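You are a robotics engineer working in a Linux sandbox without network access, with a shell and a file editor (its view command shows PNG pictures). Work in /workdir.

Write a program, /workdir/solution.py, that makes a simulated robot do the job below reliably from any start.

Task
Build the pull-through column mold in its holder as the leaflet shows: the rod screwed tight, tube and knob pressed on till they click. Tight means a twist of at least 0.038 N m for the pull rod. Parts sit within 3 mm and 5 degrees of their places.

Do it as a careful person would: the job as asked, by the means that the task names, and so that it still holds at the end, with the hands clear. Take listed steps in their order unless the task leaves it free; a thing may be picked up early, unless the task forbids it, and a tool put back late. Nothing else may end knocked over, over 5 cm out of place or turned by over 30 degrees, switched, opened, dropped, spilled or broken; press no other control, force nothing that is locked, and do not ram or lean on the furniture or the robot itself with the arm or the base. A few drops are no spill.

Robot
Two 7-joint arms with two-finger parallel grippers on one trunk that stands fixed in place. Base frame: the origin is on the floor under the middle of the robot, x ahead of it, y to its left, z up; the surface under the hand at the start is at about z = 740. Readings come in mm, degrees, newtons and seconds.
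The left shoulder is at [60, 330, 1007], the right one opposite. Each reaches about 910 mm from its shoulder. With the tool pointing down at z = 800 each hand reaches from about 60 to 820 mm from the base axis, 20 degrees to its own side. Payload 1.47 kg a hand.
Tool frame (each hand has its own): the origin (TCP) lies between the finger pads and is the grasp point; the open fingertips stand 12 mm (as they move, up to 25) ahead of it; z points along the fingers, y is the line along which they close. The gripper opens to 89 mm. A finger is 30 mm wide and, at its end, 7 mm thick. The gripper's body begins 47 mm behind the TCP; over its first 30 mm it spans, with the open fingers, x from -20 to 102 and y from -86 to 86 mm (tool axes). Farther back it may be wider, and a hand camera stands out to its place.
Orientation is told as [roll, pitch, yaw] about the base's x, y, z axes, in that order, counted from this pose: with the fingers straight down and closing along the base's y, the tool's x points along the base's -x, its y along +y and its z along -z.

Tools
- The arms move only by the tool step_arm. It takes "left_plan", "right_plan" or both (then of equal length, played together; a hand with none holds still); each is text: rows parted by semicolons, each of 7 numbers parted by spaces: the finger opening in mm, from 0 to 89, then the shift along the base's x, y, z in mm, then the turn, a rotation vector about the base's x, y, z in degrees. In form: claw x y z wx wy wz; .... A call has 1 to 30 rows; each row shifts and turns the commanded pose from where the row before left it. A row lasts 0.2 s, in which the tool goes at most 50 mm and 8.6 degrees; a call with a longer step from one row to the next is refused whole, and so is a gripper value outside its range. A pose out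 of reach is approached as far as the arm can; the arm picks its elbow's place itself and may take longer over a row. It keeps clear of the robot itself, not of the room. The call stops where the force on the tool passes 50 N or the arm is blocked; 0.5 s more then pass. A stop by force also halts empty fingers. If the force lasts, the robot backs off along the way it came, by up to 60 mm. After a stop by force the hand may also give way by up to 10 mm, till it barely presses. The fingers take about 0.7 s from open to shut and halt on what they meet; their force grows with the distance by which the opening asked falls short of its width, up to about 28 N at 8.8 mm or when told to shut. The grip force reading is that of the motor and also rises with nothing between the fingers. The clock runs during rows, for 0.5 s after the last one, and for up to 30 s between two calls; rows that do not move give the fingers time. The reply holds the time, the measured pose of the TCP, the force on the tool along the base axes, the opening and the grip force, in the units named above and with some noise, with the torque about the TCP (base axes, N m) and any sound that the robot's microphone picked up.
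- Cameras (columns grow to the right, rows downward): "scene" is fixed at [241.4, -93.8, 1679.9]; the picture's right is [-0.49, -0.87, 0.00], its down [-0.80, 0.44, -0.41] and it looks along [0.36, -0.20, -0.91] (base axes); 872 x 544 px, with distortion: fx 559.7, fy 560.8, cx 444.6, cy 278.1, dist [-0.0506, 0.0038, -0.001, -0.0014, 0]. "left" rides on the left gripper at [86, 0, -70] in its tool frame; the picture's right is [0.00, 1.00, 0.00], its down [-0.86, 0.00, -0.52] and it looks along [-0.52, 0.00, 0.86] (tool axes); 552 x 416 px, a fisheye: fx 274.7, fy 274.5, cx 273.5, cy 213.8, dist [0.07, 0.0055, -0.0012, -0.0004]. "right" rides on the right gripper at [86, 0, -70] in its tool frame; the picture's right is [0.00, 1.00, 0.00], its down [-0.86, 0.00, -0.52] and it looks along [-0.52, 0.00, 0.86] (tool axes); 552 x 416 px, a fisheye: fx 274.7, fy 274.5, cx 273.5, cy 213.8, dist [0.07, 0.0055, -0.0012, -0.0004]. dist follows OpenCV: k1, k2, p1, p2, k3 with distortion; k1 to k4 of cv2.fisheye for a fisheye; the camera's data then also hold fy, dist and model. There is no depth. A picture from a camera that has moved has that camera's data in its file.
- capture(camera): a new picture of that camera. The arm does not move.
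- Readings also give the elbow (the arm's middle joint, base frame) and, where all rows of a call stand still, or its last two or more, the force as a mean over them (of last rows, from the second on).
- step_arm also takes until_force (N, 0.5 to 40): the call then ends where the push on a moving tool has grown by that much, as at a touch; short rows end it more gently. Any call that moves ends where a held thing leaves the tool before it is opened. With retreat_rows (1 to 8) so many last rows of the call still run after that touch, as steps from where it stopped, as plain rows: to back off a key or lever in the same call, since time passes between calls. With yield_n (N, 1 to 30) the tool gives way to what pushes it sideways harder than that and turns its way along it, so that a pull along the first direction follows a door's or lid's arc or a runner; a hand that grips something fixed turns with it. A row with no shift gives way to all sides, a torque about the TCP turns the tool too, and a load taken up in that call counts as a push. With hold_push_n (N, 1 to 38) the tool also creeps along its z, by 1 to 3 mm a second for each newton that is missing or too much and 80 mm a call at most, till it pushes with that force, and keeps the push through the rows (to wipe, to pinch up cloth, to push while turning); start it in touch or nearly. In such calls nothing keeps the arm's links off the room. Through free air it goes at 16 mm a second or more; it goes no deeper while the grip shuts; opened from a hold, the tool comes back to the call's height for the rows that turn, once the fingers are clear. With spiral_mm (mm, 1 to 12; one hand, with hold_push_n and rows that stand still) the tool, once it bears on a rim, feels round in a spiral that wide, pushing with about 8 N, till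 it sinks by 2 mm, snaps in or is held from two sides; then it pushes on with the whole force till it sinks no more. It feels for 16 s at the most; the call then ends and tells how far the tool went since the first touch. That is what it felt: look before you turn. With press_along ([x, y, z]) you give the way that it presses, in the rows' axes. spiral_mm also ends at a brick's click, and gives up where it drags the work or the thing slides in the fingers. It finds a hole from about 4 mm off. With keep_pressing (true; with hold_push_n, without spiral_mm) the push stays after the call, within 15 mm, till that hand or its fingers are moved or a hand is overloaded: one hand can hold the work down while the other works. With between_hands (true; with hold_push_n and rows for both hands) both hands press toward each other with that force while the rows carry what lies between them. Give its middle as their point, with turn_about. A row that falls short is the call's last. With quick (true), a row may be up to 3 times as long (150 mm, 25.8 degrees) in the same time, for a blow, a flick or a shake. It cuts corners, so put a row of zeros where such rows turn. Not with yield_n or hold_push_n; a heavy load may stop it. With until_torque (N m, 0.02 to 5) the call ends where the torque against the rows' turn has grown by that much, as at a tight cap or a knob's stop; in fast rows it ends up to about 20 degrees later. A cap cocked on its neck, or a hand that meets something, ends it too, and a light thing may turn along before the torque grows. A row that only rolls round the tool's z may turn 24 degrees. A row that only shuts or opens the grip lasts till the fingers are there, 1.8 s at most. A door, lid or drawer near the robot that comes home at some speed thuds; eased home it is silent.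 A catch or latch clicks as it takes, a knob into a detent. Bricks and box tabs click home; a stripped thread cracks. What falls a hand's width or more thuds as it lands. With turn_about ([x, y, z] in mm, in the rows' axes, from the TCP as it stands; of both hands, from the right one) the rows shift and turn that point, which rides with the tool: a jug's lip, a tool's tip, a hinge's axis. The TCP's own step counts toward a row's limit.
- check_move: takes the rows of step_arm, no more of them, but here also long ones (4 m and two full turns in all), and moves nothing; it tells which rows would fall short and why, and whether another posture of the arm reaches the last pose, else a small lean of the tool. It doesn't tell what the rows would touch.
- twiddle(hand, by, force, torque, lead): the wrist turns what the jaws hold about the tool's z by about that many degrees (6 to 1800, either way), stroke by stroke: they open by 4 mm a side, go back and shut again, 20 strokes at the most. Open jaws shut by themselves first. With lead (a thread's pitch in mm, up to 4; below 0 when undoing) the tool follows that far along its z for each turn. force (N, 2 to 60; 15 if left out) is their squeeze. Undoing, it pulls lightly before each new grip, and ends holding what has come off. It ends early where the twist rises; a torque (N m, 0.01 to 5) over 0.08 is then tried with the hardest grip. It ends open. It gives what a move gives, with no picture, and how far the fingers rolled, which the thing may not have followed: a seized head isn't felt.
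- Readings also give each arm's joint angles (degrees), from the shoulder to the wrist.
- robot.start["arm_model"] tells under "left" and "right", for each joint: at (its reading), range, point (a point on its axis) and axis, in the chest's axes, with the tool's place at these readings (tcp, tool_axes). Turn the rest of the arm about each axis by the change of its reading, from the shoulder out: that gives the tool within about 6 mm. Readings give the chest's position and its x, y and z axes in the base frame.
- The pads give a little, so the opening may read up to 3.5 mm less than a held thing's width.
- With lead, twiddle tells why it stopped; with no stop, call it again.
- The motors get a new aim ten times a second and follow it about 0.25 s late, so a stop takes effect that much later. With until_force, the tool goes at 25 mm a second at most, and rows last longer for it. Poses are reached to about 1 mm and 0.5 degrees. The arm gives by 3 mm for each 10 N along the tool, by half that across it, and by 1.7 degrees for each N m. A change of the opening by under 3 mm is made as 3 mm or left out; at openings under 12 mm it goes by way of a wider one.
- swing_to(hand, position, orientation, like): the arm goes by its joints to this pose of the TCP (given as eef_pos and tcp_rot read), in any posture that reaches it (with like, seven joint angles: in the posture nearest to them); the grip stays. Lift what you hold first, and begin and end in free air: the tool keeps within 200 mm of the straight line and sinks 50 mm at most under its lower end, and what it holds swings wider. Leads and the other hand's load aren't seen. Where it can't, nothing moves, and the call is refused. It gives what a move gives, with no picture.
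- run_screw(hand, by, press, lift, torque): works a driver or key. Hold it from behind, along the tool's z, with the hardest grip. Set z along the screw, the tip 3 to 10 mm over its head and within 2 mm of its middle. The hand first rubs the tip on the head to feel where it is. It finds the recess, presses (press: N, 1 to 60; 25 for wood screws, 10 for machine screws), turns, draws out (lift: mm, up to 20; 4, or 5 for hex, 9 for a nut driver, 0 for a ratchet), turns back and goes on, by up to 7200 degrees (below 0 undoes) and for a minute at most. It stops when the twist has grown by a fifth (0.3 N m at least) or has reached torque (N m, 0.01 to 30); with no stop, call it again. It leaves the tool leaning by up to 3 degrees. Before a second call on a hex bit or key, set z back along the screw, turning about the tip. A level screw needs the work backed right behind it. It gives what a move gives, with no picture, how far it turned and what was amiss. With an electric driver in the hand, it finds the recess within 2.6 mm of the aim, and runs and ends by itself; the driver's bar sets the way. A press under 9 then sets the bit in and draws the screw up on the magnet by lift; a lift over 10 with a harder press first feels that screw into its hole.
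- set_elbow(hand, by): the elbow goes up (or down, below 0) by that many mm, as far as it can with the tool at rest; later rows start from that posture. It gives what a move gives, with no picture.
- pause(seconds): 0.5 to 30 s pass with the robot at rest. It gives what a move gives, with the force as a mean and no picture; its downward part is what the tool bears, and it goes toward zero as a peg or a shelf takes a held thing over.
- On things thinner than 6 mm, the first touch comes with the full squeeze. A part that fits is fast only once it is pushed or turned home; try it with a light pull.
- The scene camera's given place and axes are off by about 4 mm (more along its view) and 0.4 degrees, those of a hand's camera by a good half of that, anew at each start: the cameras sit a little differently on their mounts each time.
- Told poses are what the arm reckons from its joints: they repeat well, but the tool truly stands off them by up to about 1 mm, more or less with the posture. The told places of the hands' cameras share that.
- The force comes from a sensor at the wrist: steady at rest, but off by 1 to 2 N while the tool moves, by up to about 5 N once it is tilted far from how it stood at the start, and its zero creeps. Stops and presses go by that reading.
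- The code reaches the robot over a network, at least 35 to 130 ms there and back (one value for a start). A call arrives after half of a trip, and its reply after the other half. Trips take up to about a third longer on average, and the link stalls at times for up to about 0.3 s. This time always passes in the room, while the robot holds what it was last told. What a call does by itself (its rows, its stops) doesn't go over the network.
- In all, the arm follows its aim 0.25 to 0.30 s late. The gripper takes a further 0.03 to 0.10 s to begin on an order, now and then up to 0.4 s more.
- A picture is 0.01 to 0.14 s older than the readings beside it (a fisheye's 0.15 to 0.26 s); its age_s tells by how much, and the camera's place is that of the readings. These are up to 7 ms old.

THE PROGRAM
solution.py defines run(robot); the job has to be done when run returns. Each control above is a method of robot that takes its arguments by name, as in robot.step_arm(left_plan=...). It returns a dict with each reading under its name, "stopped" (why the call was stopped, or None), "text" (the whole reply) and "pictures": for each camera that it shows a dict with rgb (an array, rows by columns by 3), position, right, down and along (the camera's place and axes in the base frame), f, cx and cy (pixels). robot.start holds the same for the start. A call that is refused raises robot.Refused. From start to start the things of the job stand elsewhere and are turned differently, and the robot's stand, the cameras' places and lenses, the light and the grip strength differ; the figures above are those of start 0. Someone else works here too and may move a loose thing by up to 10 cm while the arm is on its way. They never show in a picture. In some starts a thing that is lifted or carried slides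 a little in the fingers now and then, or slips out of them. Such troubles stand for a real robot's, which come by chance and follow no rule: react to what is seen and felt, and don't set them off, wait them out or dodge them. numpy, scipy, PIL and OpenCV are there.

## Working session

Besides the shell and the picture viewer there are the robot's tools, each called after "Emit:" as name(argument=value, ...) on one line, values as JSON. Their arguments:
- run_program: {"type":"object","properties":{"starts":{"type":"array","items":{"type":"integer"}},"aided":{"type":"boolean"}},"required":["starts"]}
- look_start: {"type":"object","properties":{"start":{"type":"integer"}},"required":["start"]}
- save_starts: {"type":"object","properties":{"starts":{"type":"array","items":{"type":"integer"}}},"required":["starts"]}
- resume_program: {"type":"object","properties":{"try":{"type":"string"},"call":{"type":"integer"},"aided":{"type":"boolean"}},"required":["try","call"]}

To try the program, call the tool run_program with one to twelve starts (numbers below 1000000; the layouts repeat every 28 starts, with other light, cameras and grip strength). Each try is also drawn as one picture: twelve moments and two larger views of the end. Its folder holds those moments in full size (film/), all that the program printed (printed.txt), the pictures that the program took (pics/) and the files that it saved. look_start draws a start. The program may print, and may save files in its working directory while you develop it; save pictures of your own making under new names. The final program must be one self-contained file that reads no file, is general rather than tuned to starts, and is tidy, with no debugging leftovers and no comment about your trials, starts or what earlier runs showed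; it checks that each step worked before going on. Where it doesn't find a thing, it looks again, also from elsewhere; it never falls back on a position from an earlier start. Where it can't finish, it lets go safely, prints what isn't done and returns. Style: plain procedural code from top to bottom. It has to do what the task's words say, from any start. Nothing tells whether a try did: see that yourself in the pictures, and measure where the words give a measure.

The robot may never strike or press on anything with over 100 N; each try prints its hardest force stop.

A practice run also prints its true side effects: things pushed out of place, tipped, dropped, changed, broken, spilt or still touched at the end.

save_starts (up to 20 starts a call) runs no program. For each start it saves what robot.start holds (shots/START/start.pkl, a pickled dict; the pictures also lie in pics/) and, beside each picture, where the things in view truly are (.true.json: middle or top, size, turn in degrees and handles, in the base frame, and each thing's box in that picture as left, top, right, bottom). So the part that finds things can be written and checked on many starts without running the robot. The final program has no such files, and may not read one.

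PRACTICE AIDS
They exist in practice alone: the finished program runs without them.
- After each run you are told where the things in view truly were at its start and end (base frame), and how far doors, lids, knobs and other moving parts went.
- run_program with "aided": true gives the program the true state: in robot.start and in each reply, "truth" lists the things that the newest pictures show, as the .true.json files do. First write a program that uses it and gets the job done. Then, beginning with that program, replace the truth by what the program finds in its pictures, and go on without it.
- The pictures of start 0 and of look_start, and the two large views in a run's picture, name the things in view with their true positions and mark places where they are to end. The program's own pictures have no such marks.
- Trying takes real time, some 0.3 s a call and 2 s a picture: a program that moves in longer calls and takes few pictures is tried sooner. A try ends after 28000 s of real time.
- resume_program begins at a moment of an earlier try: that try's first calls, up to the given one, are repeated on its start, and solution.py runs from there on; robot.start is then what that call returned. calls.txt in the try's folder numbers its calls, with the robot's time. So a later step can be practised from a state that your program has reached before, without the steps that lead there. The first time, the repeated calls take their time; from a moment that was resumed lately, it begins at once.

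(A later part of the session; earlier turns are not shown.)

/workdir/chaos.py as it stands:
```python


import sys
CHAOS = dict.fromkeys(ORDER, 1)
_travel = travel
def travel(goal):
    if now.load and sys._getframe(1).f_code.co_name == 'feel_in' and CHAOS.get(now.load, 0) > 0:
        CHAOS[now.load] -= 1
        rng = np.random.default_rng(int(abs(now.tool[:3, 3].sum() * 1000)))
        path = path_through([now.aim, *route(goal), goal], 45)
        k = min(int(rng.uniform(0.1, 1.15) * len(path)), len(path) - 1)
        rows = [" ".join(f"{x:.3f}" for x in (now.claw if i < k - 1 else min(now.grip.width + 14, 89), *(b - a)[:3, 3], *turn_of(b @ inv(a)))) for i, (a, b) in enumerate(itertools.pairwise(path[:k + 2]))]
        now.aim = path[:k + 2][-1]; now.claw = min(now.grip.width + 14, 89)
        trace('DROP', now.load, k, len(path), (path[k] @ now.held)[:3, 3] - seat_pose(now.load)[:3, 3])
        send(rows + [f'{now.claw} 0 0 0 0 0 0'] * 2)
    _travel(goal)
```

Emit:
run_program(starts=[0,1,2,5,6,7], aided=true)

```text
start 0: the program ran to its end; ended at 678 s after 374 calls; force stops 0; side effects: none; picture: runs/026_start0/film.png
truly, at the start (base frame, mm): foot cup middle [464.0, -240.0, 752.0], turned 70.0 degrees; pattern screen middle [739.0, -302.0, 750.0], turned 38.0 degrees; guide lid middle [616.0, -412.0, 748.0], turned 88.0 degrees; pouring cone middle [472.0, -429.0, 762.0], turned 146.0 degrees; pull rod middle [715.0, -413.0, 821.0], turned 72.0 degrees; square tube middle [669.0, -52.0, 765.0], turned -28.0 degrees; pull knob middle [706.0, -186.0, 751.0], turned 46.0 degrees; dripper middle [533.0, 60.0, 752.0], turned 90.0 degrees; bottle cap middle [593.0, 30.0, 755.0], turned 90.0 degrees; dripper middle [533.0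, 120.0, 752.0], turned 90.0 degrees; bottle cap middle [658.0, 30.0, 755.0], turned 90.0 degrees; dripper middle [533.0, 180.0, 752.0], turned 90.0 degrees; bottle cap middle [723.0, 30.0, 755.0], turned 90.0 degrees; parts block middle [705.0, -443.0, 755.0], turned -108.0 degrees
truly, at the end (base frame, mm): foot cup middle [638.0, -280.0, 762.0], turned 90.0 degrees; pattern screen middle [639.0, -280.0, 765.0], turned 90.0 degrees; guide lid middle [616.0, -412.0, 748.0], turned 88.0 degrees; pouring cone middle [472.0, -429.0, 762.0], turned 146.0 degrees; pull rod middle [636.0, -274.0, 836.0], turned -136.0 degrees; square tube middle [669.0, -52.0, 765.0], turned -28.0 degrees; pull knob middle [725.0, -157.0, 751.0], turned 38.0 degrees; parts block middle [705.0, -443.0, 755.0], turned -108.0 degrees; column mold leaflet middle [916.0, -283.0, 873.0], turned -92.0 degrees; rosemary scent bottle middle [548.0, 395.0, 788.0], turned -87.0 degrees; spearmint scent bottle middle [638.0, 415.0, 788.0], turned -86.0 degrees; bottle cap middle [658.0, 30.0, 755.0], turned 90.0 degrees; bottle cap middle [593.0, 30.0, 755.0], turned 90.0 degrees; bottle cap middle [723.0, 30.0, 755.0], turned 90.0 degrees; dripper middle [533.0, 180.0, 752.0], turned 90.0 degrees; notched rail middle [523.0, 605.0, 750.0], turned -90.0 degrees
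Mishap: the fingers did not close on the cup.
Mishap: the cup has slipped from the fingers.
Mishap: the screen has slipped from the fingers.
Mishap: the rod has slipped from the fingers.
Mishap: the rod is not to be seen in its seat.
Mishap: the rod is no longer where it was.
Mishap: the rod is no longer where it was.
Mishap: the rod is no longer where it was.
Mishap: the rod is no longer where it was.
Mishap: the rod is no longer where it was.
Not in place: rod, tube, lid, cone, knob

start 1: the program ran to its end; ended at 827 s after 363 calls; force stops 0; side effects: none; picture: runs/026_start1/film.png
truly, at the start (base frame, mm): foot cup middle [592.0, -152.0, 752.0], turned -55.0 degrees; pattern screen middle [441.0, -313.0, 750.0], turned -174.0 degrees; guide lid middle [472.0, -178.0, 748.0], turned -34.0 degrees; pouring cone middle [598.0, -538.0, 757.0], turned 33.0 degrees; pull rod middle [562.0, -404.0, 821.0], turned 91.0 degrees; square tube middle [354.0, -157.0, 765.0], turned 95.0 degrees; pull knob middle [618.0, -590.0, 751.0], turned 30.0 degrees; bottle cap middle [543.0, 30.0, 755.0], turned 90.0 degrees; bottle cap middle [608.0, 30.0, 755.0], turned 90.0 degrees; dripper middle [483.0, 60.0, 752.0], turned 90.0 degrees; bottle cap middle [673.0, 30.0, 755.0], turned 90.0 degrees; dripper middle [483.0, 120.0, 752.0], turned 90.0 degrees; dripper middle [483.0, 180.0, 752.0], turned 90.0 degrees; parts block middle [563.0, -436.0, 755.0], turned -89.0 degrees; scent bottle leaflet middle [882.0, 220.0, 873.0], turned -90.0 degrees
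truly, at the end (base frame, mm): foot cup middle [588.0, -280.0, 762.0], turned -90.0 degrees; pattern screen middle [588.0, -279.0, 765.0], turned -179.0 degrees; guide lid middle [160.0, 90.0, 54.0], turned -156.0 degrees; pouring cone middle [598.0, -538.0, 757.0], turned 33.0 degrees; pull rod middle [588.0, -279.0, 843.0], turned 99.0 degrees; square tube middle [588.0, -280.0, 809.0], turned 180.0 degrees; pull knob middle [618.0, -590.0, 751.0], turned 30.0 degrees; rosemary scent bottle middle [498.0, 395.0, 788.0], turned -87.0 degrees; dripper middle [483.0, 180.0, 752.0], turned 90.0 degrees; spearmint scent bottle middle [588.0, 415.0, 788.0], turned -86.0 degrees; dripper middle [483.0, 120.0, 752.0], turned 90.0 degrees; eucalyptus scent bottle middle [683.0, 385.0, 788.0], turned -96.0 degrees; dripper middle [483.0, 60.0, 752.0], turned 90.0 degrees; bottle cap middle [543.0, 30.0, 755.0], turned 90.0 degrees; bottle cap middle [608.0, 30.0, 755.0], turned 90.0 degrees; bottle cap middle [673.0, 30.0, 755.0], turned 90.0 degrees
Mishap: the cup has slipped from the fingers.
Mishap: the screen has slipped from the fingers.
Mishap: the rod has slipped from the fingers.
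Mishap: the tube has slipped from the fingers.
Mishap: the lid has slipped from the fingers.
Mishap: the lid is not to be seen.
Mishap: the lid is not to be seen.
Mishap: the lid is not to be seen.
Mishap: the lid is not to be seen.
Mishap: the lid is not to be seen.
Mishap: the lid is no longer where it was.
Not in place: lid, cone, knob

start 2: the program ran to its end; ended at 1078 s after 525 calls; force stops 0; side effects: none; picture: runs/026_start2/film.png
truly, at the start (base frame, mm): foot cup middle [556.0, -433.0, 752.0], turned 57.0 degrees; pattern screen middle [774.0, -230.0, 750.0], turned -15.0 degrees; guide lid middle [485.0, -186.0, 748.0], turned -128.0 degrees; pouring cone middle [758.0, -521.0, 762.0], turned 165.0 degrees; pull rod middle [646.0, -409.0, 821.0], turned 103.0 degrees; square tube middle [529.0, -306.0, 765.0], turned 63.0 degrees; pull knob middle [543.0, -549.0, 751.0], turned -177.0 degrees; dripper middle [533.0, 60.0, 752.0], turned 90.0 degrees; bottle cap middle [593.0, 30.0, 755.0], turned 90.0 degrees; dripper middle [533.0, 120.0, 752.0], turned 90.0 degrees; bottle cap middle [658.0, 30.0, 755.0], turned 90.0 degrees; dripper middle [533.0, 180.0, 752.0], turned 90.0 degrees; parts block middle [654.0, -440.0, 755.0], turned -77.0 degrees; bottle cap middle [723.0, 30.0, 755.0], turned 90.0 degrees
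truly, at the end (base frame, mm): foot cup middle [638.0, -280.0, 762.0], turned 90.0 degrees; pattern screen middle [638.0, -280.0, 765.0], turned 1.0 degrees; guide lid middle [639.0, -280.0, 861.0], turned -90.0 degrees; pouring cone middle [639.0, -279.0, 877.0], turned -161.0 degrees; pull rod middle [638.0, -280.0, 843.0], turned 107.0 degrees; square tube middle [638.0, -280.0, 809.0], turned 90.0 degrees; pull knob middle [638.0, -280.0, 921.0], turned 174.0 degrees; parts block middle [654.0, -440.0, 755.0], turned -77.0 degrees; column mold leaflet middle [927.0, -285.0, 873.0], turned -90.0 degrees; rosemary scent bottle middle [548.0, 395.0, 788.0], turned -87.0 degrees; spearmint scent bottle middle [638.0, 415.0, 788.0], turned -86.0 degrees; bottle cap middle [658.0, 30.0, 755.0], turned 90.0 degrees; bottle cap middle [593.0, 30.0, 755.0], turned 90.0 degrees; bottle cap middle [723.0, 30.0, 755.0], turned 90.0 degrees; dripper middle [533.0, 180.0, 752.0], turned 90.0 degrees; notched rail middle [523.0, 605.0, 750.0], turned -90.0 degrees
Mishap: the cup has slipped from the fingers.
Mishap: the screen has slipped from the fingers.
Mishap: the rod has slipped from the fingers.
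Mishap: the tube has slipped from the fingers.
Mishap: the lid has slipped from the fingers.
Mishap: the cone has slipped from the fingers.
Mishap: the knob has slipped from the fingers.
The column mold is built.

start 5: the program ran to its end; ended at 1068 s after 515 calls; force stops 0; side effects: none; picture: runs/026_start5/film.png
truly, at the start (base frame, mm): foot cup middle [436.0, -177.0, 752.0], turned 53.0 degrees; pattern screen middle [676.0, -215.0, 750.0], turned -73.0 degrees; guide lid middle [532.0, -121.0, 748.0], turned -26.0 degrees; pouring cone middle [696.0, -411.0, 762.0], turned 36.0 degrees; pull rod middle [620.0, -412.0, 821.0], turned 90.0 degrees; square tube middle [678.0, -71.0, 765.0], turned 148.0 degrees; pull knob middle [487.0, -308.0, 751.0], turned -175.0 degrees; bottle cap middle [543.0, 30.0, 755.0], turned 90.0 degrees; dripper middle [483.0, 60.0, 752.0], turned 90.0 degrees; dripper middle [483.0, 120.0, 752.0], turned 90.0 degrees; bottle cap middle [608.0, 30.0, 755.0], turned 90.0 degrees; dripper middle [483.0, 180.0, 752.0], turned 90.0 degrees; parts block middle [620.0, -444.0, 755.0], turned -90.0 degrees; bottle cap middle [673.0, 30.0, 755.0], turned 90.0 degrees
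truly, at the end (base frame, mm): foot cup middle [588.0, -280.0, 762.0], turned 90.0 degrees; pattern screen middle [589.0, -280.0, 765.0], turned -90.0 degrees; guide lid middle [589.0, -279.0, 861.0], turned 0.0 degrees; pouring cone middle [589.0, -280.0, 877.0], turned -126.0 degrees; pull rod middle [589.0, -280.0, 843.0], turned 90.0 degrees; square tube middle [588.0, -280.0, 809.0], turned 90.0 degrees; pull knob middle [589.0, -280.0, 921.0], turned 149.0 degrees; parts block middle [620.0, -444.0, 755.0], turned -90.0 degrees; rosemary scent bottle middle [498.0, 395.0, 788.0], turned -87.0 degrees; column mold leaflet middle [882.0, -280.0, 873.0], turned -90.0 degrees; spearmint scent bottle middle [588.0, 415.0, 788.0], turned -86.0 degrees; dripper middle [483.0, 180.0, 752.0], turned 90.0 degrees; bottle cap middle [608.0, 30.0, 755.0], turned 90.0 degrees; bottle cap middle [543.0, 30.0, 755.0], turned 90.0 degrees; notched rail middle [473.0, 605.0, 750.0], turned -90.0 degrees; bottle cap middle [673.0, 30.0, 755.0], turned 90.0 degrees
Mishap: the cup has slipped from the fingers.
Mishap: the screen has slipped from the fingers.
Mishap: the rod has slipped from the fingers.
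Mishap: the tube has slipped from the fingers.
Mishap: the lid has slipped from the fingers.
Mishap: the cone has slipped from the fingers.
Mishap: the knob has slipped from the fingers.
The column mold is built.

start 6: the program ran to its end; ended at 1290 s after 717 calls; force stops 0; side effects: none; picture: runs/026_start6/film.png
truly, at the start (base frame, mm): foot cup middle [671.0, -443.0, 752.0], turned -120.0 degrees; pattern screen middle [428.0, -332.0, 750.0], turned -29.0 degrees; guide lid middle [594.0, -90.0, 748.0], turned -45.0 degrees; pouring cone middle [506.0, -295.0, 762.0], turned 34.0 degrees; pull rod middle [567.0, -441.0, 821.0], turned 87.0 degrees; square tube middle [404.0, -163.0, 765.0], turned 175.0 degrees; pull knob middle [548.0, -182.0, 751.0], turned -41.0 degrees; dripper middle [483.0, 60.0, 752.0], turned 90.0 degrees; bottle cap middle [543.0, 30.0, 755.0], turned 90.0 degrees; parts block middle [566.0, -473.0, 755.0], turned -93.0 degrees; dripper middle [483.0, 120.0, 752.0], turned 90.0 degrees; bottle cap middle [608.0, 30.0, 755.0], turned 90.0 degrees; dripper middle [483.0, 180.0, 752.0], turned 90.0 degrees; bottle cap middle [673.0, 30.0, 755.0], turned 90.0 degrees
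truly, at the end (base frame, mm): foot cup middle [588.0, -280.0, 762.0], turned -90.0 degrees; pattern screen middle [587.0, -281.0, 765.0], turned 0.0 degrees; guide lid middle [587.0, -280.0, 861.0], turned -180.0 degrees; pouring cone middle [587.0, -280.0, 877.0], turned -44.0 degrees; pull rod middle [587.0, -281.0, 843.0], turned 82.0 degrees; square tube middle [588.0, -280.0, 809.0], turned -90.0 degrees; pull knob middle [580.0, -238.0, 771.0], turned -56.0 degrees; parts block middle [566.0, -473.0, 755.0], turned -93.0 degrees; rosemary scent bottle middle [498.0, 395.0, 788.0], turned -87.0 degrees; column mold leaflet middle [871.0, -292.0, 873.0], turned -88.0 degrees; spearmint scent bottle middle [588.0, 415.0, 788.0], turned -86.0 degrees; dripper middle [483.0, 180.0, 752.0], turned 90.0 degrees; notched rail middle [473.0, 605.0, 750.0], turned -90.0 degrees; eucalyptus scent bottle middle [683.0, 385.0, 788.0], turned -96.0 degrees; notched rail middle [525.0, 605.0, 750.0], turned -90.0 degrees; dripper middle [483.0, 120.0, 752.0], turned 90.0 degrees
Mishap: the cup has slipped from the fingers.
Mishap: the screen has slipped from the fingers.
Mishap: the rod has slipped from the fingers.
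Mishap: the tube has slipped from the fingers.
Mishap: the lid has slipped from the fingers.
Mishap: the cone has slipped from the fingers.
Mishap: the cone does not go into its seat.
Mishap: the knob has slipped from the fingers.
Mishap: the knob is not to be seen.
Mishap: the knob is not to be seen.
Mishap: the knob is not to be seen.
Mishap: the knob is not to be seen.
Mishap: the knob is not to be seen.
Mishap: the knob is not to be seen.
Not in place: knob

start 7: the program ran to its end; ended at 1044 s after 513 calls; force stops 0; side effects: none; picture: runs/026_start7/film.png
truly, at the start (base frame, mm): foot cup middle [518.0, -194.0, 752.0], turned 170.0 degrees; pattern screen middle [550.0, -80.0, 750.0], turned 1.0 degrees; guide lid middle [435.0, -532.0, 748.0], turned 171.0 degrees; pouring cone middle [414.0, -349.0, 762.0], turned 46.0 degrees; pull rod middle [652.0, -501.0, 821.0], turned 67.0 degrees; square tube middle [697.0, -297.0, 765.0], turned -38.0 degrees; pull knob middle [620.0, -435.0, 751.0], turned 88.0 degrees; dripper middle [483.0, 10.0, 752.0], turned 90.0 degrees; bottle cap middle [543.0, -20.0, 755.0], turned 90.0 degrees; dripper middle [483.0, 70.0, 752.0], turned 90.0 degrees; dripper middle [483.0, 130.0, 752.0], turned 90.0 degrees; bottle cap middle [608.0, -20.0, 755.0], turned 90.0 degrees; bottle cap middle [673.0, -20.0, 755.0], turned 90.0 degrees; parts block middle [640.0, -531.0, 755.0], turned -113.0 degrees
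truly, at the end (base frame, mm): foot cup middle [588.0, -330.0, 762.0], turned -180.0 degrees; pattern screen middle [755.0, -473.0, 760.0], turned 134.0 degrees; guide lid middle [589.0, -330.0, 861.0], turned -180.0 degrees; pouring cone middle [589.0, -330.0, 877.0], turned 53.0 degrees; pull rod middle [701.0, -417.0, 752.0], turned 43.0 degrees; square tube middle [588.0, -330.0, 809.0], turned -180.0 degrees; pull knob middle [589.0, -330.0, 885.0], turned -105.0 degrees; parts block middle [640.0, -531.0, 755.0], turned -113.0 degrees; rosemary scent bottle middle [498.0, 345.0, 788.0], turned -87.0 degrees; column mold leaflet middle [876.0, -320.0, 873.0], turned -89.0 degrees; spearmint scent bottle middle [588.0, 365.0, 788.0], turned -86.0 degrees; notched rail middle [473.0, 555.0, 750.0], turned -90.0 degrees; notched rail middle [525.0, 555.0, 750.0], turned -90.0 degrees; dripper middle [483.0, 130.0, 752.0], turned 90.0 degrees; eucalyptus scent bottle middle [683.0, 335.0, 788.0], turned -96.0 degrees
Mishap: the cup has slipped from the fingers.
Mishap: the screen has slipped from the fingers.
Mishap: the rod has slipped from the fingers.
Mishap: the tube has slipped from the fingers.
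Mishap: the lid has slipped from the fingers.
Mishap: the cone has slipped from the fingers.
Mishap: the knob has slipped from the fingers.
Mishap: the knob is not to be seen.
Mishap: the knob is not to be seen.
Mishap: the knob is not to be seen.
Mishap: the knob is not to be seen.
Mishap: the knob is not to be seen.
Mishap: the knob is not to be seen.
Not in place: knob
```

```bash
cd /workdir && ls && wc -l v.py p.py t.py dev.py chaos.py && cat mk.sh && cat t.py
```

```text
cam.py
chaos.py
dev.py
dims.py
e1.py
e10.py
e11.py
e12.py
e13.py
e14.py
e2.py
e3.py
e4.py
e5.py
e6.py
e7.py
e8.py
e9.py
fit0.py
g1.py
g2.py
g3.py
g4.py
g5.py
g6.py
g7.py
g8.py
h1.py
h10.py
h11.py
h12.py
h2.py
h3.py
h4.py
h5.py
h6.py
h7.py
h8.py
h9.py
k1.py
k2.py
k3.py
k4.py
k5.py
k6.py
k7.py
k8.py
k9.py
lib0.py
lib1.py
m1.py
m10.py
m11.py
m12.py
m2.py
m3.py
m4.py
m5.py
m6.py
m7.py
m8.py
m9.py
mk.sh
mont.py
off.py
p.py
pics
rep.py
res.py
runs
shots
show.sh
solution.py
start0
summ.py
t.py
v.py
w
x1.py
  589 v.py
  244 p.py
  472 t.py
   37 dev.py
   16 chaos.py
 1358 total
#!/bin/bash
cat "$@" > /workdir/solution.py


# ---------------------------------------------------------------- moving and looking

def note(reply):
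    """Keep the readings of a reply, and tell why its call was stopped."""
    now.tool = frame(reply["right_eef_pos"], Rotation.from_euler("xyz", reply["right_tcp_rot"], degrees=True).as_rotvec(degrees=True)) @ DOWN
    now.opening, now.squeeze = reply["right_opening"], reply["right_grip_force"]
    now.force = np.array(reply["right_contact_force"], float)
    now.heard = reply.get("heard") or now.heard
    return reply["stopped"]


def holding():
    return abs(now.opening - now.grip.held) < 3 and now.squeeze > 2.5


def send(rows, **options):
    """Play rows with the right hand; tells whether they were stopped."""
    stopped = None
    while rows and not stopped:
        stopped = note(now.robot.step_arm(right_plan=";".join(rows[:30]), **options))
        rows = rows[30:]
    if stopped:
        now.aim = now.tool
    if now.load and not holding():
        name, now.load = now.load, None
        raise Mishap(f"the {name} has slipped from the fingers")
    return bool(stopped)


def move(*goals, step=45, pressing=False, **options):
    """Move the tool through some poses; tells whether it was stopped on the way."""
    rows = [" ".join(f"{number:.3f}" for number in (now.claw, *(end - start)[:3, 3], *turn_of(end @ inv(start))))
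            for start, end in itertools.pairwise(path_through([now.aim, *goals], step))]
    now.aim = goals[-1]
    stopped = send(rows, **options)
    if not stopped and not pressing:
        aim, reached = numbers_of(now.aim), numbers_of(now.tool)
        aim += (reached - aim) * (0.25 if norm(reached - aim) < 2.5 else 1)
        now.aim = hand_pose(aim[:3], aim[3], aim[4:])
    return stopped


def set_claw(opening):
    if opening != now.claw:
        now.claw = opening
        send([f"{opening:.1f} 0 0 0 0 0 0"])


def travel(goal):
    """Take the hand to a pose in free air."""
    if move(*route(goal), goal):
        raise Mishap("the hand was stopped on its way")
    for _ in range(2):
        if norm((now.tool - goal)[:3]) > 1.5:
            move(goal)
    if norm((now.tool - goal)[:3]) > 4:
        raise Mishap("the hand did not get where it should")


def creep(goal, force, step=5):
    """Move the tool in a line, but not against something; tells whether it got there."""
    return not (move(goal, step=step, until_force=force) and move(goal, step=1, until_force=force))


def withdraw(goal):
    """Take the hand away from what it touches."""
    if all(move(goal, step=8) for _ in range(3)):
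        raise Mishap("the hand does not come free")


def look():
    """A picture from the hand at rest."""
    note(now.robot.pause(seconds=0.5))
    view = dict(now.robot.capture(camera="right")["pictures"]["right"], tool=now.tool, opening=now.opening)
    if now.wood is not None:
        develop(view)
    return view


def look_from(tools):
    views = []
    for tool in tools:
        travel(tool)
        views.append(look())
    return views


def survey(shift=0):
    """Pictures of the whole table from above."""
    places = [(480, -560), (480, -330), (480, -100), (690, -100), (690, -330), (690, -560)]
    return look_from(hand_pose((x - abs(shift), y + shift, now.table + 300), 180 + shift / 2, (0, -15)) for x, y in places)


def get_ready(robot):
    """Bring the left hand out of the way and the right one into its working posture."""
    now.robot, now.heard, now.claw, now.load, now.wood = robot, "", WIDE, None, None
    now.table, now.poses, now.built, now.clutter = 740, {}, [], np.zeros((0, 3))
    note(robot.start)
    picture = robot.start["pictures"]["right"]
    axes = Rotation.from_matrix(np.transpose([picture[key] for key in ("right", "down", "along")]))
    now.mount = inv(now.tool) @ frame(picture["position"], axes.as_rotvec(degrees=True))
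    robot.step_arm(**{f"{hand}_plan": ";".join([f"{WIDE} 0 0 {max(1080 - robot.start[hand + '_eef_pos'][2], 0) / 8:.1f} 0 0 0"] * 8)
                      for hand in ("left", "right")})
    for hand, place in (("left", [380, 380, 1100]), ("right", [420, -450, 1080])):
        note(robot.swing_to(hand=hand, position=place, orientation=[0, 0, 180], like=[0, 0, 0, 100, 0, 90, 0]))
    now.aim = now.tool


def find_holder(shift):
    """Find the holder and calibrate the camera on it; returns all pictures taken."""
    views = survey(shift)
    now.wood = wood_colour(views)
    for view in views:
        develop(view, 12)
    holder, sure = search("holder", views, table_cells(views)[1])
    if sure < SURE:
        raise Mishap("the holder is not to be seen")
    views += look_from(hand_pose(holder[:3, 3] + (-15, 0, 205), yaw) for yaw in (90, 180, 270))
    now.poses["holder"] = holder
    if min(calibrate(views) for _ in range(2)) < 0.45:
        del now.poses["holder"]
        raise Mishap("the pictures of the holder do not agree")
    for view in views:
        develop(view)
    now.poses["holder"] = fit("holder", now.poses["holder"], views[-3:], (2, 2, 2, 0.001, 0.001, 1))[0]
    now.table = now.poses["holder"][2, 3]
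    trace("holder", now.poses["holder"][:3, 3], yaw_of(now.poses["holder"]))
    return views


def near_seat(name, views):
    """The pose in which the pictures show a part in its seat or on a rim above it, and how sure that is."""
    heights = {0, -HOME.get(name, 0), *(depth for _, _, depth in RIMS[name])} - {-1}
    fits = [fit(name, raised(seat_pose(name), height), views, (1, 1, 1, 1, 1, 1), reaches=(4, 3, 2, 1.5)) for height in heights]
    pose, share, evidence = max(fits, key=lambda result: result[1])
    trace("near_seat", name, (inv(seat_pose(name)) @ pose)[:3, 3], turn_of(inv(seat_pose(name)) @ pose), [f[1] for f in fits], evidence, overlap(name, pose, views, np.zeros((1, 3))))
    return pose, 2.3 * share if name == "rod" else share + overlap(name, pose, views, np.zeros((1, 3)))[0] + 0.3


def find(name, views, floor, thorough):
    """The likeliest pose of a thing, or None, and how sure that is."""
    finds = [rod_in_block(views) if name == "rod" else search(name, views, floor)]
    if thorough and name in ORDER:
        finds.append(rod_fallen(views, floor) if name == "rod" else search_askew(name, views, floor))
    if name == ORDER[len(now.built)]:
        finds.append(near_seat(name, views))
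    pose, sure = max(finds, key=lambda result: result[1])
    trace("stock", name, [f[1] for f in finds], pose is not None and (middle_of(name, pose), tilt_of(pose), yaw_of(pose)))
    return flipped(name, pose) if name in EITHER_WAY_UP and sure and pose[2, 2] < 0 else pose, sure


def take_stock(views):
    """Find the block and all parts that are not yet in place, the plain cases first, and map everything else."""
    table, floor = table_cells(views)
    loose = [name for name in ("screen", "cup", "lid", "knob", "tube", "block", "cone", "rod") if name not in now.built]
    now.poses = {name: pose for name, pose in now.poses.items() if name not in loose}
    for thorough in (False, True):
        for name in loose:
            if name not in now.poses and (thorough or name != ORDER[len(now.built)]):
                pose, sure = find(name, views, floor, thorough)
                if sure > SURE * (1 if thorough else 1.25):
                    now.poses[name] = pose
    map_clutter(views, table)


def inspect(name):
    """Look at a part in the column from two sides."""
    top = apply(seat_pose(name), 2 * MODEL[name]["middle"])
    place = (*top[:2], max(top[2] + 60, top_of_column() + 30))
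    yaws = (180, 110) if numbers_of(now.aim)[3] > 150 else (110, 180)
    tools = [hand_pose(place, yaw) for yaw in yaws]
    while min(clearance(hand_boxes(WIDE), tool, obstacles()) for tool in tools) < 12:
        tools = [raised(tool, 20) for tool in tools]
    set_claw(WIDE)
    now.poses[name], sure = near_seat(name, look_from(tools))
    if sure < SURE:
        del now.poses[name]
        raise Mishap(f"the {name} is not to be seen in its seat")


def height_over_seat(name, pose):
    """How high a part stands over its seat, or infinity if it is beside it or askew."""
    off = inv(seat_pose(name)) @ pose
    return off[2, 3] if norm(off[:2, 3]) < 2.5 and tilt_of(off) < 4 else np.inf


# ---------------------------------------------------------------- handling the parts

def locate(name):
    """Look at a part from where the hand is; returns how it lies off the pose it was thought to have."""
    view, before = look(), now.poses[name]
    pose, share, evidence = fit(name, before, [view], (3, 3, 0.3, 0.7, 0.7, 3))
    trace("locate", name, middle_of(name, pose) - middle_of(name, before), turn_of(pose @ inv(before)), share, evidence, overlap(name, pose, [view], np.zeros((1, 3))))
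    if share < 0.45:
        raise Mishap(f"the {name} is no longer where it was")
    now.poses[name] = pose
    return pose @ inv(before)


def reach_for(name, tool, opening):
    """Bring the open fingers round a part; returns the tool's pose."""
    set_claw(WIDE)
    travel(backed(tool))
    tool = locate(name) @ tool
    set_claw(opening)
    move(backed(tool, STAND_OFF - 10))
    if not creep(tool, 4):
        trace("bump", (inv(tool) @ now.tool)[:3, 3], now.force)
        move(backed(tool), step=10)
        raise Mishap(f"the fingers met something on their way to the {name}")
    return tool


def pick_up(plan):
    name, now.grip, now.poses[plan.name] = plan.name, plan.grip, plan.start
    reach_for(name, plan.take, plan.opening)
    pose = now.poses[name]
    set_claw(plan.grip.asked)
    trace("gripped", name, now.opening, now.squeeze, now.force, (inv(now.tool) @ pose @ frame(plan.hold[:3, 3] * UP))[:3, 3])
    if not holding():
        set_claw(plan.opening)
        move(backed(now.aim), step=10)
        raise Mishap(f"the fingers did not close on the {name}")
    now.load, now.held, now.taken = name, inv(now.tool) @ pose, (pose, now.tool, plan.opening)
    del now.poses[name]
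    lift = 45
    if norm((middle_of(name, pose) - seat_pose("cup")[:3, 3])[:2]) < 30:
        lift = max(lift, top_of_column() + 25 - apply(pose, MODEL[name]["corners"])[:, 2].min())
    if move(raised(now.aim, lift), step=5, until_force=15):
        raise Mishap(f"the {name} does not come free")


def squeezed(pose):
    """The pose of the part in the fingers, with the narrowing that the grip gives a soft one."""
    narrow = np.diag([1, now.grip.held / now.grip.width if now.load == "cup" else 1, 1, 1])
    return now.tool @ narrow @ inv(now.tool) @ pose


def sight_load(view):
    """Measure the part in the fingers, in which it may have slid."""
    name = now.load
    start = squeezed(now.tool @ now.held)
    pose, share, _ = fit(name, start, [view], (0.5, 0.2, 0.3, 0.15, 0.15, 0.15), now.tool)
    if share < 0.6:
        poses = [turned(name, start, pitch * now.tool[:3, 1]) for pitch in range(-30, 31, 5)]
        shifts = grid(range(-12, 13, 2), [0], range(-12, 13, 2)) @ now.tool[:3, :3].T
        for guess in (start, best_overlap(name, poses, [without_others(view, name)], shifts)[0]):
            slid, slid_share, _ = fit(name, guess, [view], (3, 0.3, 3, 0.5, 5, 0.5), now.tool, reaches=(9, 6, 4, 2, 1.5, 1.5))
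            trace("slid?", share, slid_share, (inv(now.tool) @ slid @ inv(start) @ now.tool @ now.held - now.held)[:3, 3], turn_of(inv(now.tool) @ slid @ inv(start) @ now.tool))
            if slid_share > share + 0.15:
                pose, share = slid, slid_share
    held = inv(now.tool) @ pose @ inv(start) @ now.tool @ now.held
    trace("load", name, (held - now.held)[:3, 3], turn_of(held @ inv(now.held)), share)
    now.held = held


def sight_rim(view, rim):
    """Measure the part in the fingers and the rim that it has to pass in one picture, so that their errors cancel."""
    name, (base, height, _) = now.load, RIMS[now.load][rim]
    load, below = now.tool @ now.held, now.poses[base]
    pivot = frame(middle_of(name, load) - now.tool[:3, 3]) @ now.tool
    centre = apply(below, height * UP)

    def moved(numbers):
        return (pivot @ frame(numbers[:3], numbers[3:6]) @ inv(pivot),
                frame(centre + (*numbers[6:8], 0), numbers[8:]) @ frame(-centre) @ below)

    def poses_for(numbers):
        shift, pose = moved(numbers)
        return to_camera(view) @ np.array([shift @ squeezed(load), pose])

    others = {other: pose for other, pose in now.poses.items() if other != base}
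    items = [(view, name, now.poses), (view, base, {**others, name: squeezed(load)})]
    numbers, lengths = align(items, poses_for, (0.2, 0.1, 0.3, 0.05, 0.05, 0.05, 0.15, 0.15, 0.03, 0.03, 0.2), (5, 3, 2, 1.5, 1.5))
    trace("rim", base, numbers, lengths[:, 0] / (lengths.sum(1) + 1))
    if lengths[1, 0] > 0.4 * lengths[1].sum():
        shift, now.poses[base] = moved(numbers)
        now.held = inv(now.tool) @ shift @ load


def tool_for(goal, tool):
    """The tool's pose, near a given one, in which the part in the fingers has a pose or one just like it."""
    turn = yaw_of(inv(goal) @ tool @ now.held)
    return goal @ frame(turn=(0, 0, turn if now.load in ROUND else 90 * round(turn / 90))) @ inv(now.held)


def let_go(opening):
    name, now.load = now.load, None
    now.poses[name] = now.tool @ now.held
    set_claw(opening)
    move(backed(now.aim), step=15)


def set_down(goal, tool, opening):
    """Put the part in the fingers on the table in some pose, with the tool about in another."""
    travel(raised(tool_for(goal, tool), 35))
    sight_load(look())
    tool = tool_for(goal, tool)
    move(raised(tool, 12), step=5)
    creep(raised(tool, -5), 3, 1)
    let_go(opening)


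def likeliest_seat(misses):
    """Where a seat most likely lies (x, y, yaw), after the part has stopped short of it at some places and heights.

    On a rim's chamfer it stops the higher, the farther off it is.
    """
    span, round_part = np.arange(-15, 16) / 5, now.load in ROUND
    seats = grid(span, span, [0] if round_part else span[9:22:2])
    chance = np.exp(-((seats / (1, 1, 0.5)) ** 2).sum(1) / 2)
    if misses:
        off = np.abs(seats[:, None] - np.array(misses)[:, :3])
        away = norm(off[..., :2], axis=2) if round_part else off[..., :2].max(2) + off[..., 2] / 2
        chance *= (1 - 0.7 * np.exp(-(away / 0.6) ** 2)).prod(1)
        levels = [np.array(misses)[:, 3] - np.minimum(away, chamfer) for chamfer in (0, 1.5, 3)]
        chance *= sum((1 / (1 + ((level.T - level.mean(1)) / 0.4) ** 2)).prod(0) for level in levels)
    return seats[chance.argmax()]


def pass_rim(rim):
    """Try the part in the fingers on a rim, lightly and again and again, till it sinks past it."""
    name, misses = now.load, []
    seat, depth = seat_pose(name, rim), RIMS[name][rim][2]
    for _ in range(18):
        x, y, yaw = likeliest_seat(misses)
        tool = tool_for(seat @ frame((x, y, 0), (0, 0, yaw)), now.tool)
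        if min(clearance(hand_boxes(now.opening), tool, obstacles()), 50 * (1.1 - strain(tool))) < 0.1:
            raise Mishap(f"the {name} has slid too far in the fingers")
        height = (now.tool @ now.held - seat)[2, 3]
        move(raised(now.aim, 2), raised(tool, height + 2))
        if height > depth + 55:
            creep(raised(tool, depth + 15), 3)
            return
        if height > depth + 6:
            move(raised(tool, depth + 4), step=3, until_force=3)
        move(raised(tool, -6), step=1, until_force=3)
        off = inv(seat) @ now.tool @ now.held
        misses.append((*off[:2, 3], (yaw_of(off) + 45) % 90 - 45, off[2, 3]))
        trace("feel", name, (x, y, yaw), misses[-1], now.force)
        if off[2, 3] < 0.4 * depth:
            return


def feel_in(tool):
    """Bring the part in the fingers into its seat, with the tool about in some pose."""
    name = now.load
    depths = np.array([depth for _, _, depth in RIMS[name]])
    travel(raised(tool_for(seat_pose(name), tool), top_of_column() + 25 - seat_pose(name)[2, 3]))
    for _ in range(6):
        view = look()
        sight_load(view)
        height = (now.tool @ now.held - seat_pose(name))[2, 3]
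        if height < max(0.4 * depths[-1], depths[-1] - 7):
            trace("seated", name, height, now.force)
            return
        rim = np.count_nonzero(depths[:-1] > height + 8)
        sight_rim(view, rim)
        pass_rim(rim)
    raise Mishap(f"the {name} does not go into its seat")


def bring(name):
    """Bring a part into its seat."""
    for _ in range(5):
        if name not in now.poses:
            raise Mishap(f"the {name} is not to be seen")
        if height_over_seat(name, now.poses[name]) < 2:
            return
        plan, to_seat = next_move(name)
        pick_up(plan)
        if to_seat:
            feel_in(plan.put)
            let_go(plan.release)
            inspect(name)
        else:
            set_down(plan.goal, plan.put, plan.release)
            set_claw(WIDE)
            take_stock(survey())
    raise Mishap(f"the {name} does not stay in its seat")


def screw_tight():
    """Turn the rod into the screen's hub till it resists well over the twist asked for."""
    top = apply(now.poses["rod"], 155 * UP)
    reach_for("rod", hand_pose(top + (fingertip(8) - 30) * UP), 24)
    for _ in range(6):
        reply = now.robot.twiddle(hand="right", by=1800, lead=1, torque=0.06)
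        tight = "twist" in (note(reply) or "") and abs(reply["fingers rolled"]) < 120
        trace("twiddle", reply["stopped"], reply["fingers rolled"], numbers_of(now.tool))
        if tight:
            break
    now.aim, now.claw = now.tool, now.opening
    set_claw(24)
    move(backed(now.aim), step=15)
    inspect("rod")
    if not tight or height_over_seat("rod", now.poses["rod"]) > 2 - HOME["rod"]:
        raise Mishap("the rod is not screwed tight")


def press_home(name):
    """Press on a part with the fingertips, step by step and without drifting aside, till it clicks.

    On the tube they lie across two corners, since they would slip off a wall.
    """
    pose = now.poses[name]
    opening, yaw = (44, 135 + yaw_of(pose) % 90) if name == "tube" else (0, 180)
    tool = hand_pose(apply(pose, 2 * MODEL[name]["middle"]) + fingertip(opening) * UP, yaw)
    travel(raised(tool, STAND_OFF))
    set_claw(opening)
    move(raised(tool, 5), step=10)
    move(raised(tool, -5), step=1, until_force=3)
    start, aim, rest = numbers_of(now.tool), numbers_of(now.aim), now.aim
    for _ in range(21):
        drift = numbers_of(now.tool) - start
        trace("press", name, drift, now.force, now.opening, now.heard)
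        home = "snap" in now.heard or now.force[2] > 39
        if home or norm(drift[:3]) > 6:
            break
        aim += (*(0.2 * now.force[:2]), -2, 0, 0, 0) - drift * (0.5, 0.5, 0, 0, 0.7, 0.7)
        move(hand_pose(aim[:3], aim[3], aim[4:]), pressing=True)
    withdraw(raised(rest, STAND_OFF))
    inspect(name)
    if not home or height_over_seat(name, now.poses[name]) > 2:
        raise Mishap(f"the {name} has not clicked home")


def install(name):
    now.heard = ""
    bring(name)
    if name == "rod":
        screw_tight()
    elif name in HOME and "snap" not in now.heard:
        press_home(name)
    now.poses[name] = raised(now.poses[name], -height_over_seat(name, now.poses[name]) - HOME.get(name, 0))
    now.built.append(name)


def recover():
    """Get the hand free and empty after a mishap."""
    if now.load:
        move(raised(now.aim, max(top_of_column() + 25 - (now.tool @ now.held)[2, 3], 0)), step=10)
        set_down(*now.taken)
    set_claw(WIDE)


def run(robot):
    get_ready(robot)
    failures = 0
    while len(now.built) < len(ORDER) and failures < 7:
        try:
            if failures or not now.built:
                recover()
                shift = (0, 0, 50, -50)[failures % 4]
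                take_stock(survey(shift) if "holder" in now.poses else find_holder(shift))
            install(ORDER[len(now.built)])
            failures = 0
        except (Mishap, robot.Refused) as mishap:
            print(f"Mishap: {mishap}.")
            trace("MISHAP", mishap)
            failures += 1
    try:
        recover()
        move(raised(now.aim, max(now.table + 300 - now.aim[2, 3], 0)))
    except (Mishap, robot.Refused) as mishap:
        print(f"Mishap: {mishap}.")
    if len(now.built) < len(ORDER):
        print("Not in place:", ", ".join(ORDER[len(now.built):]))
    else:
        print("The column mold is built.")
```

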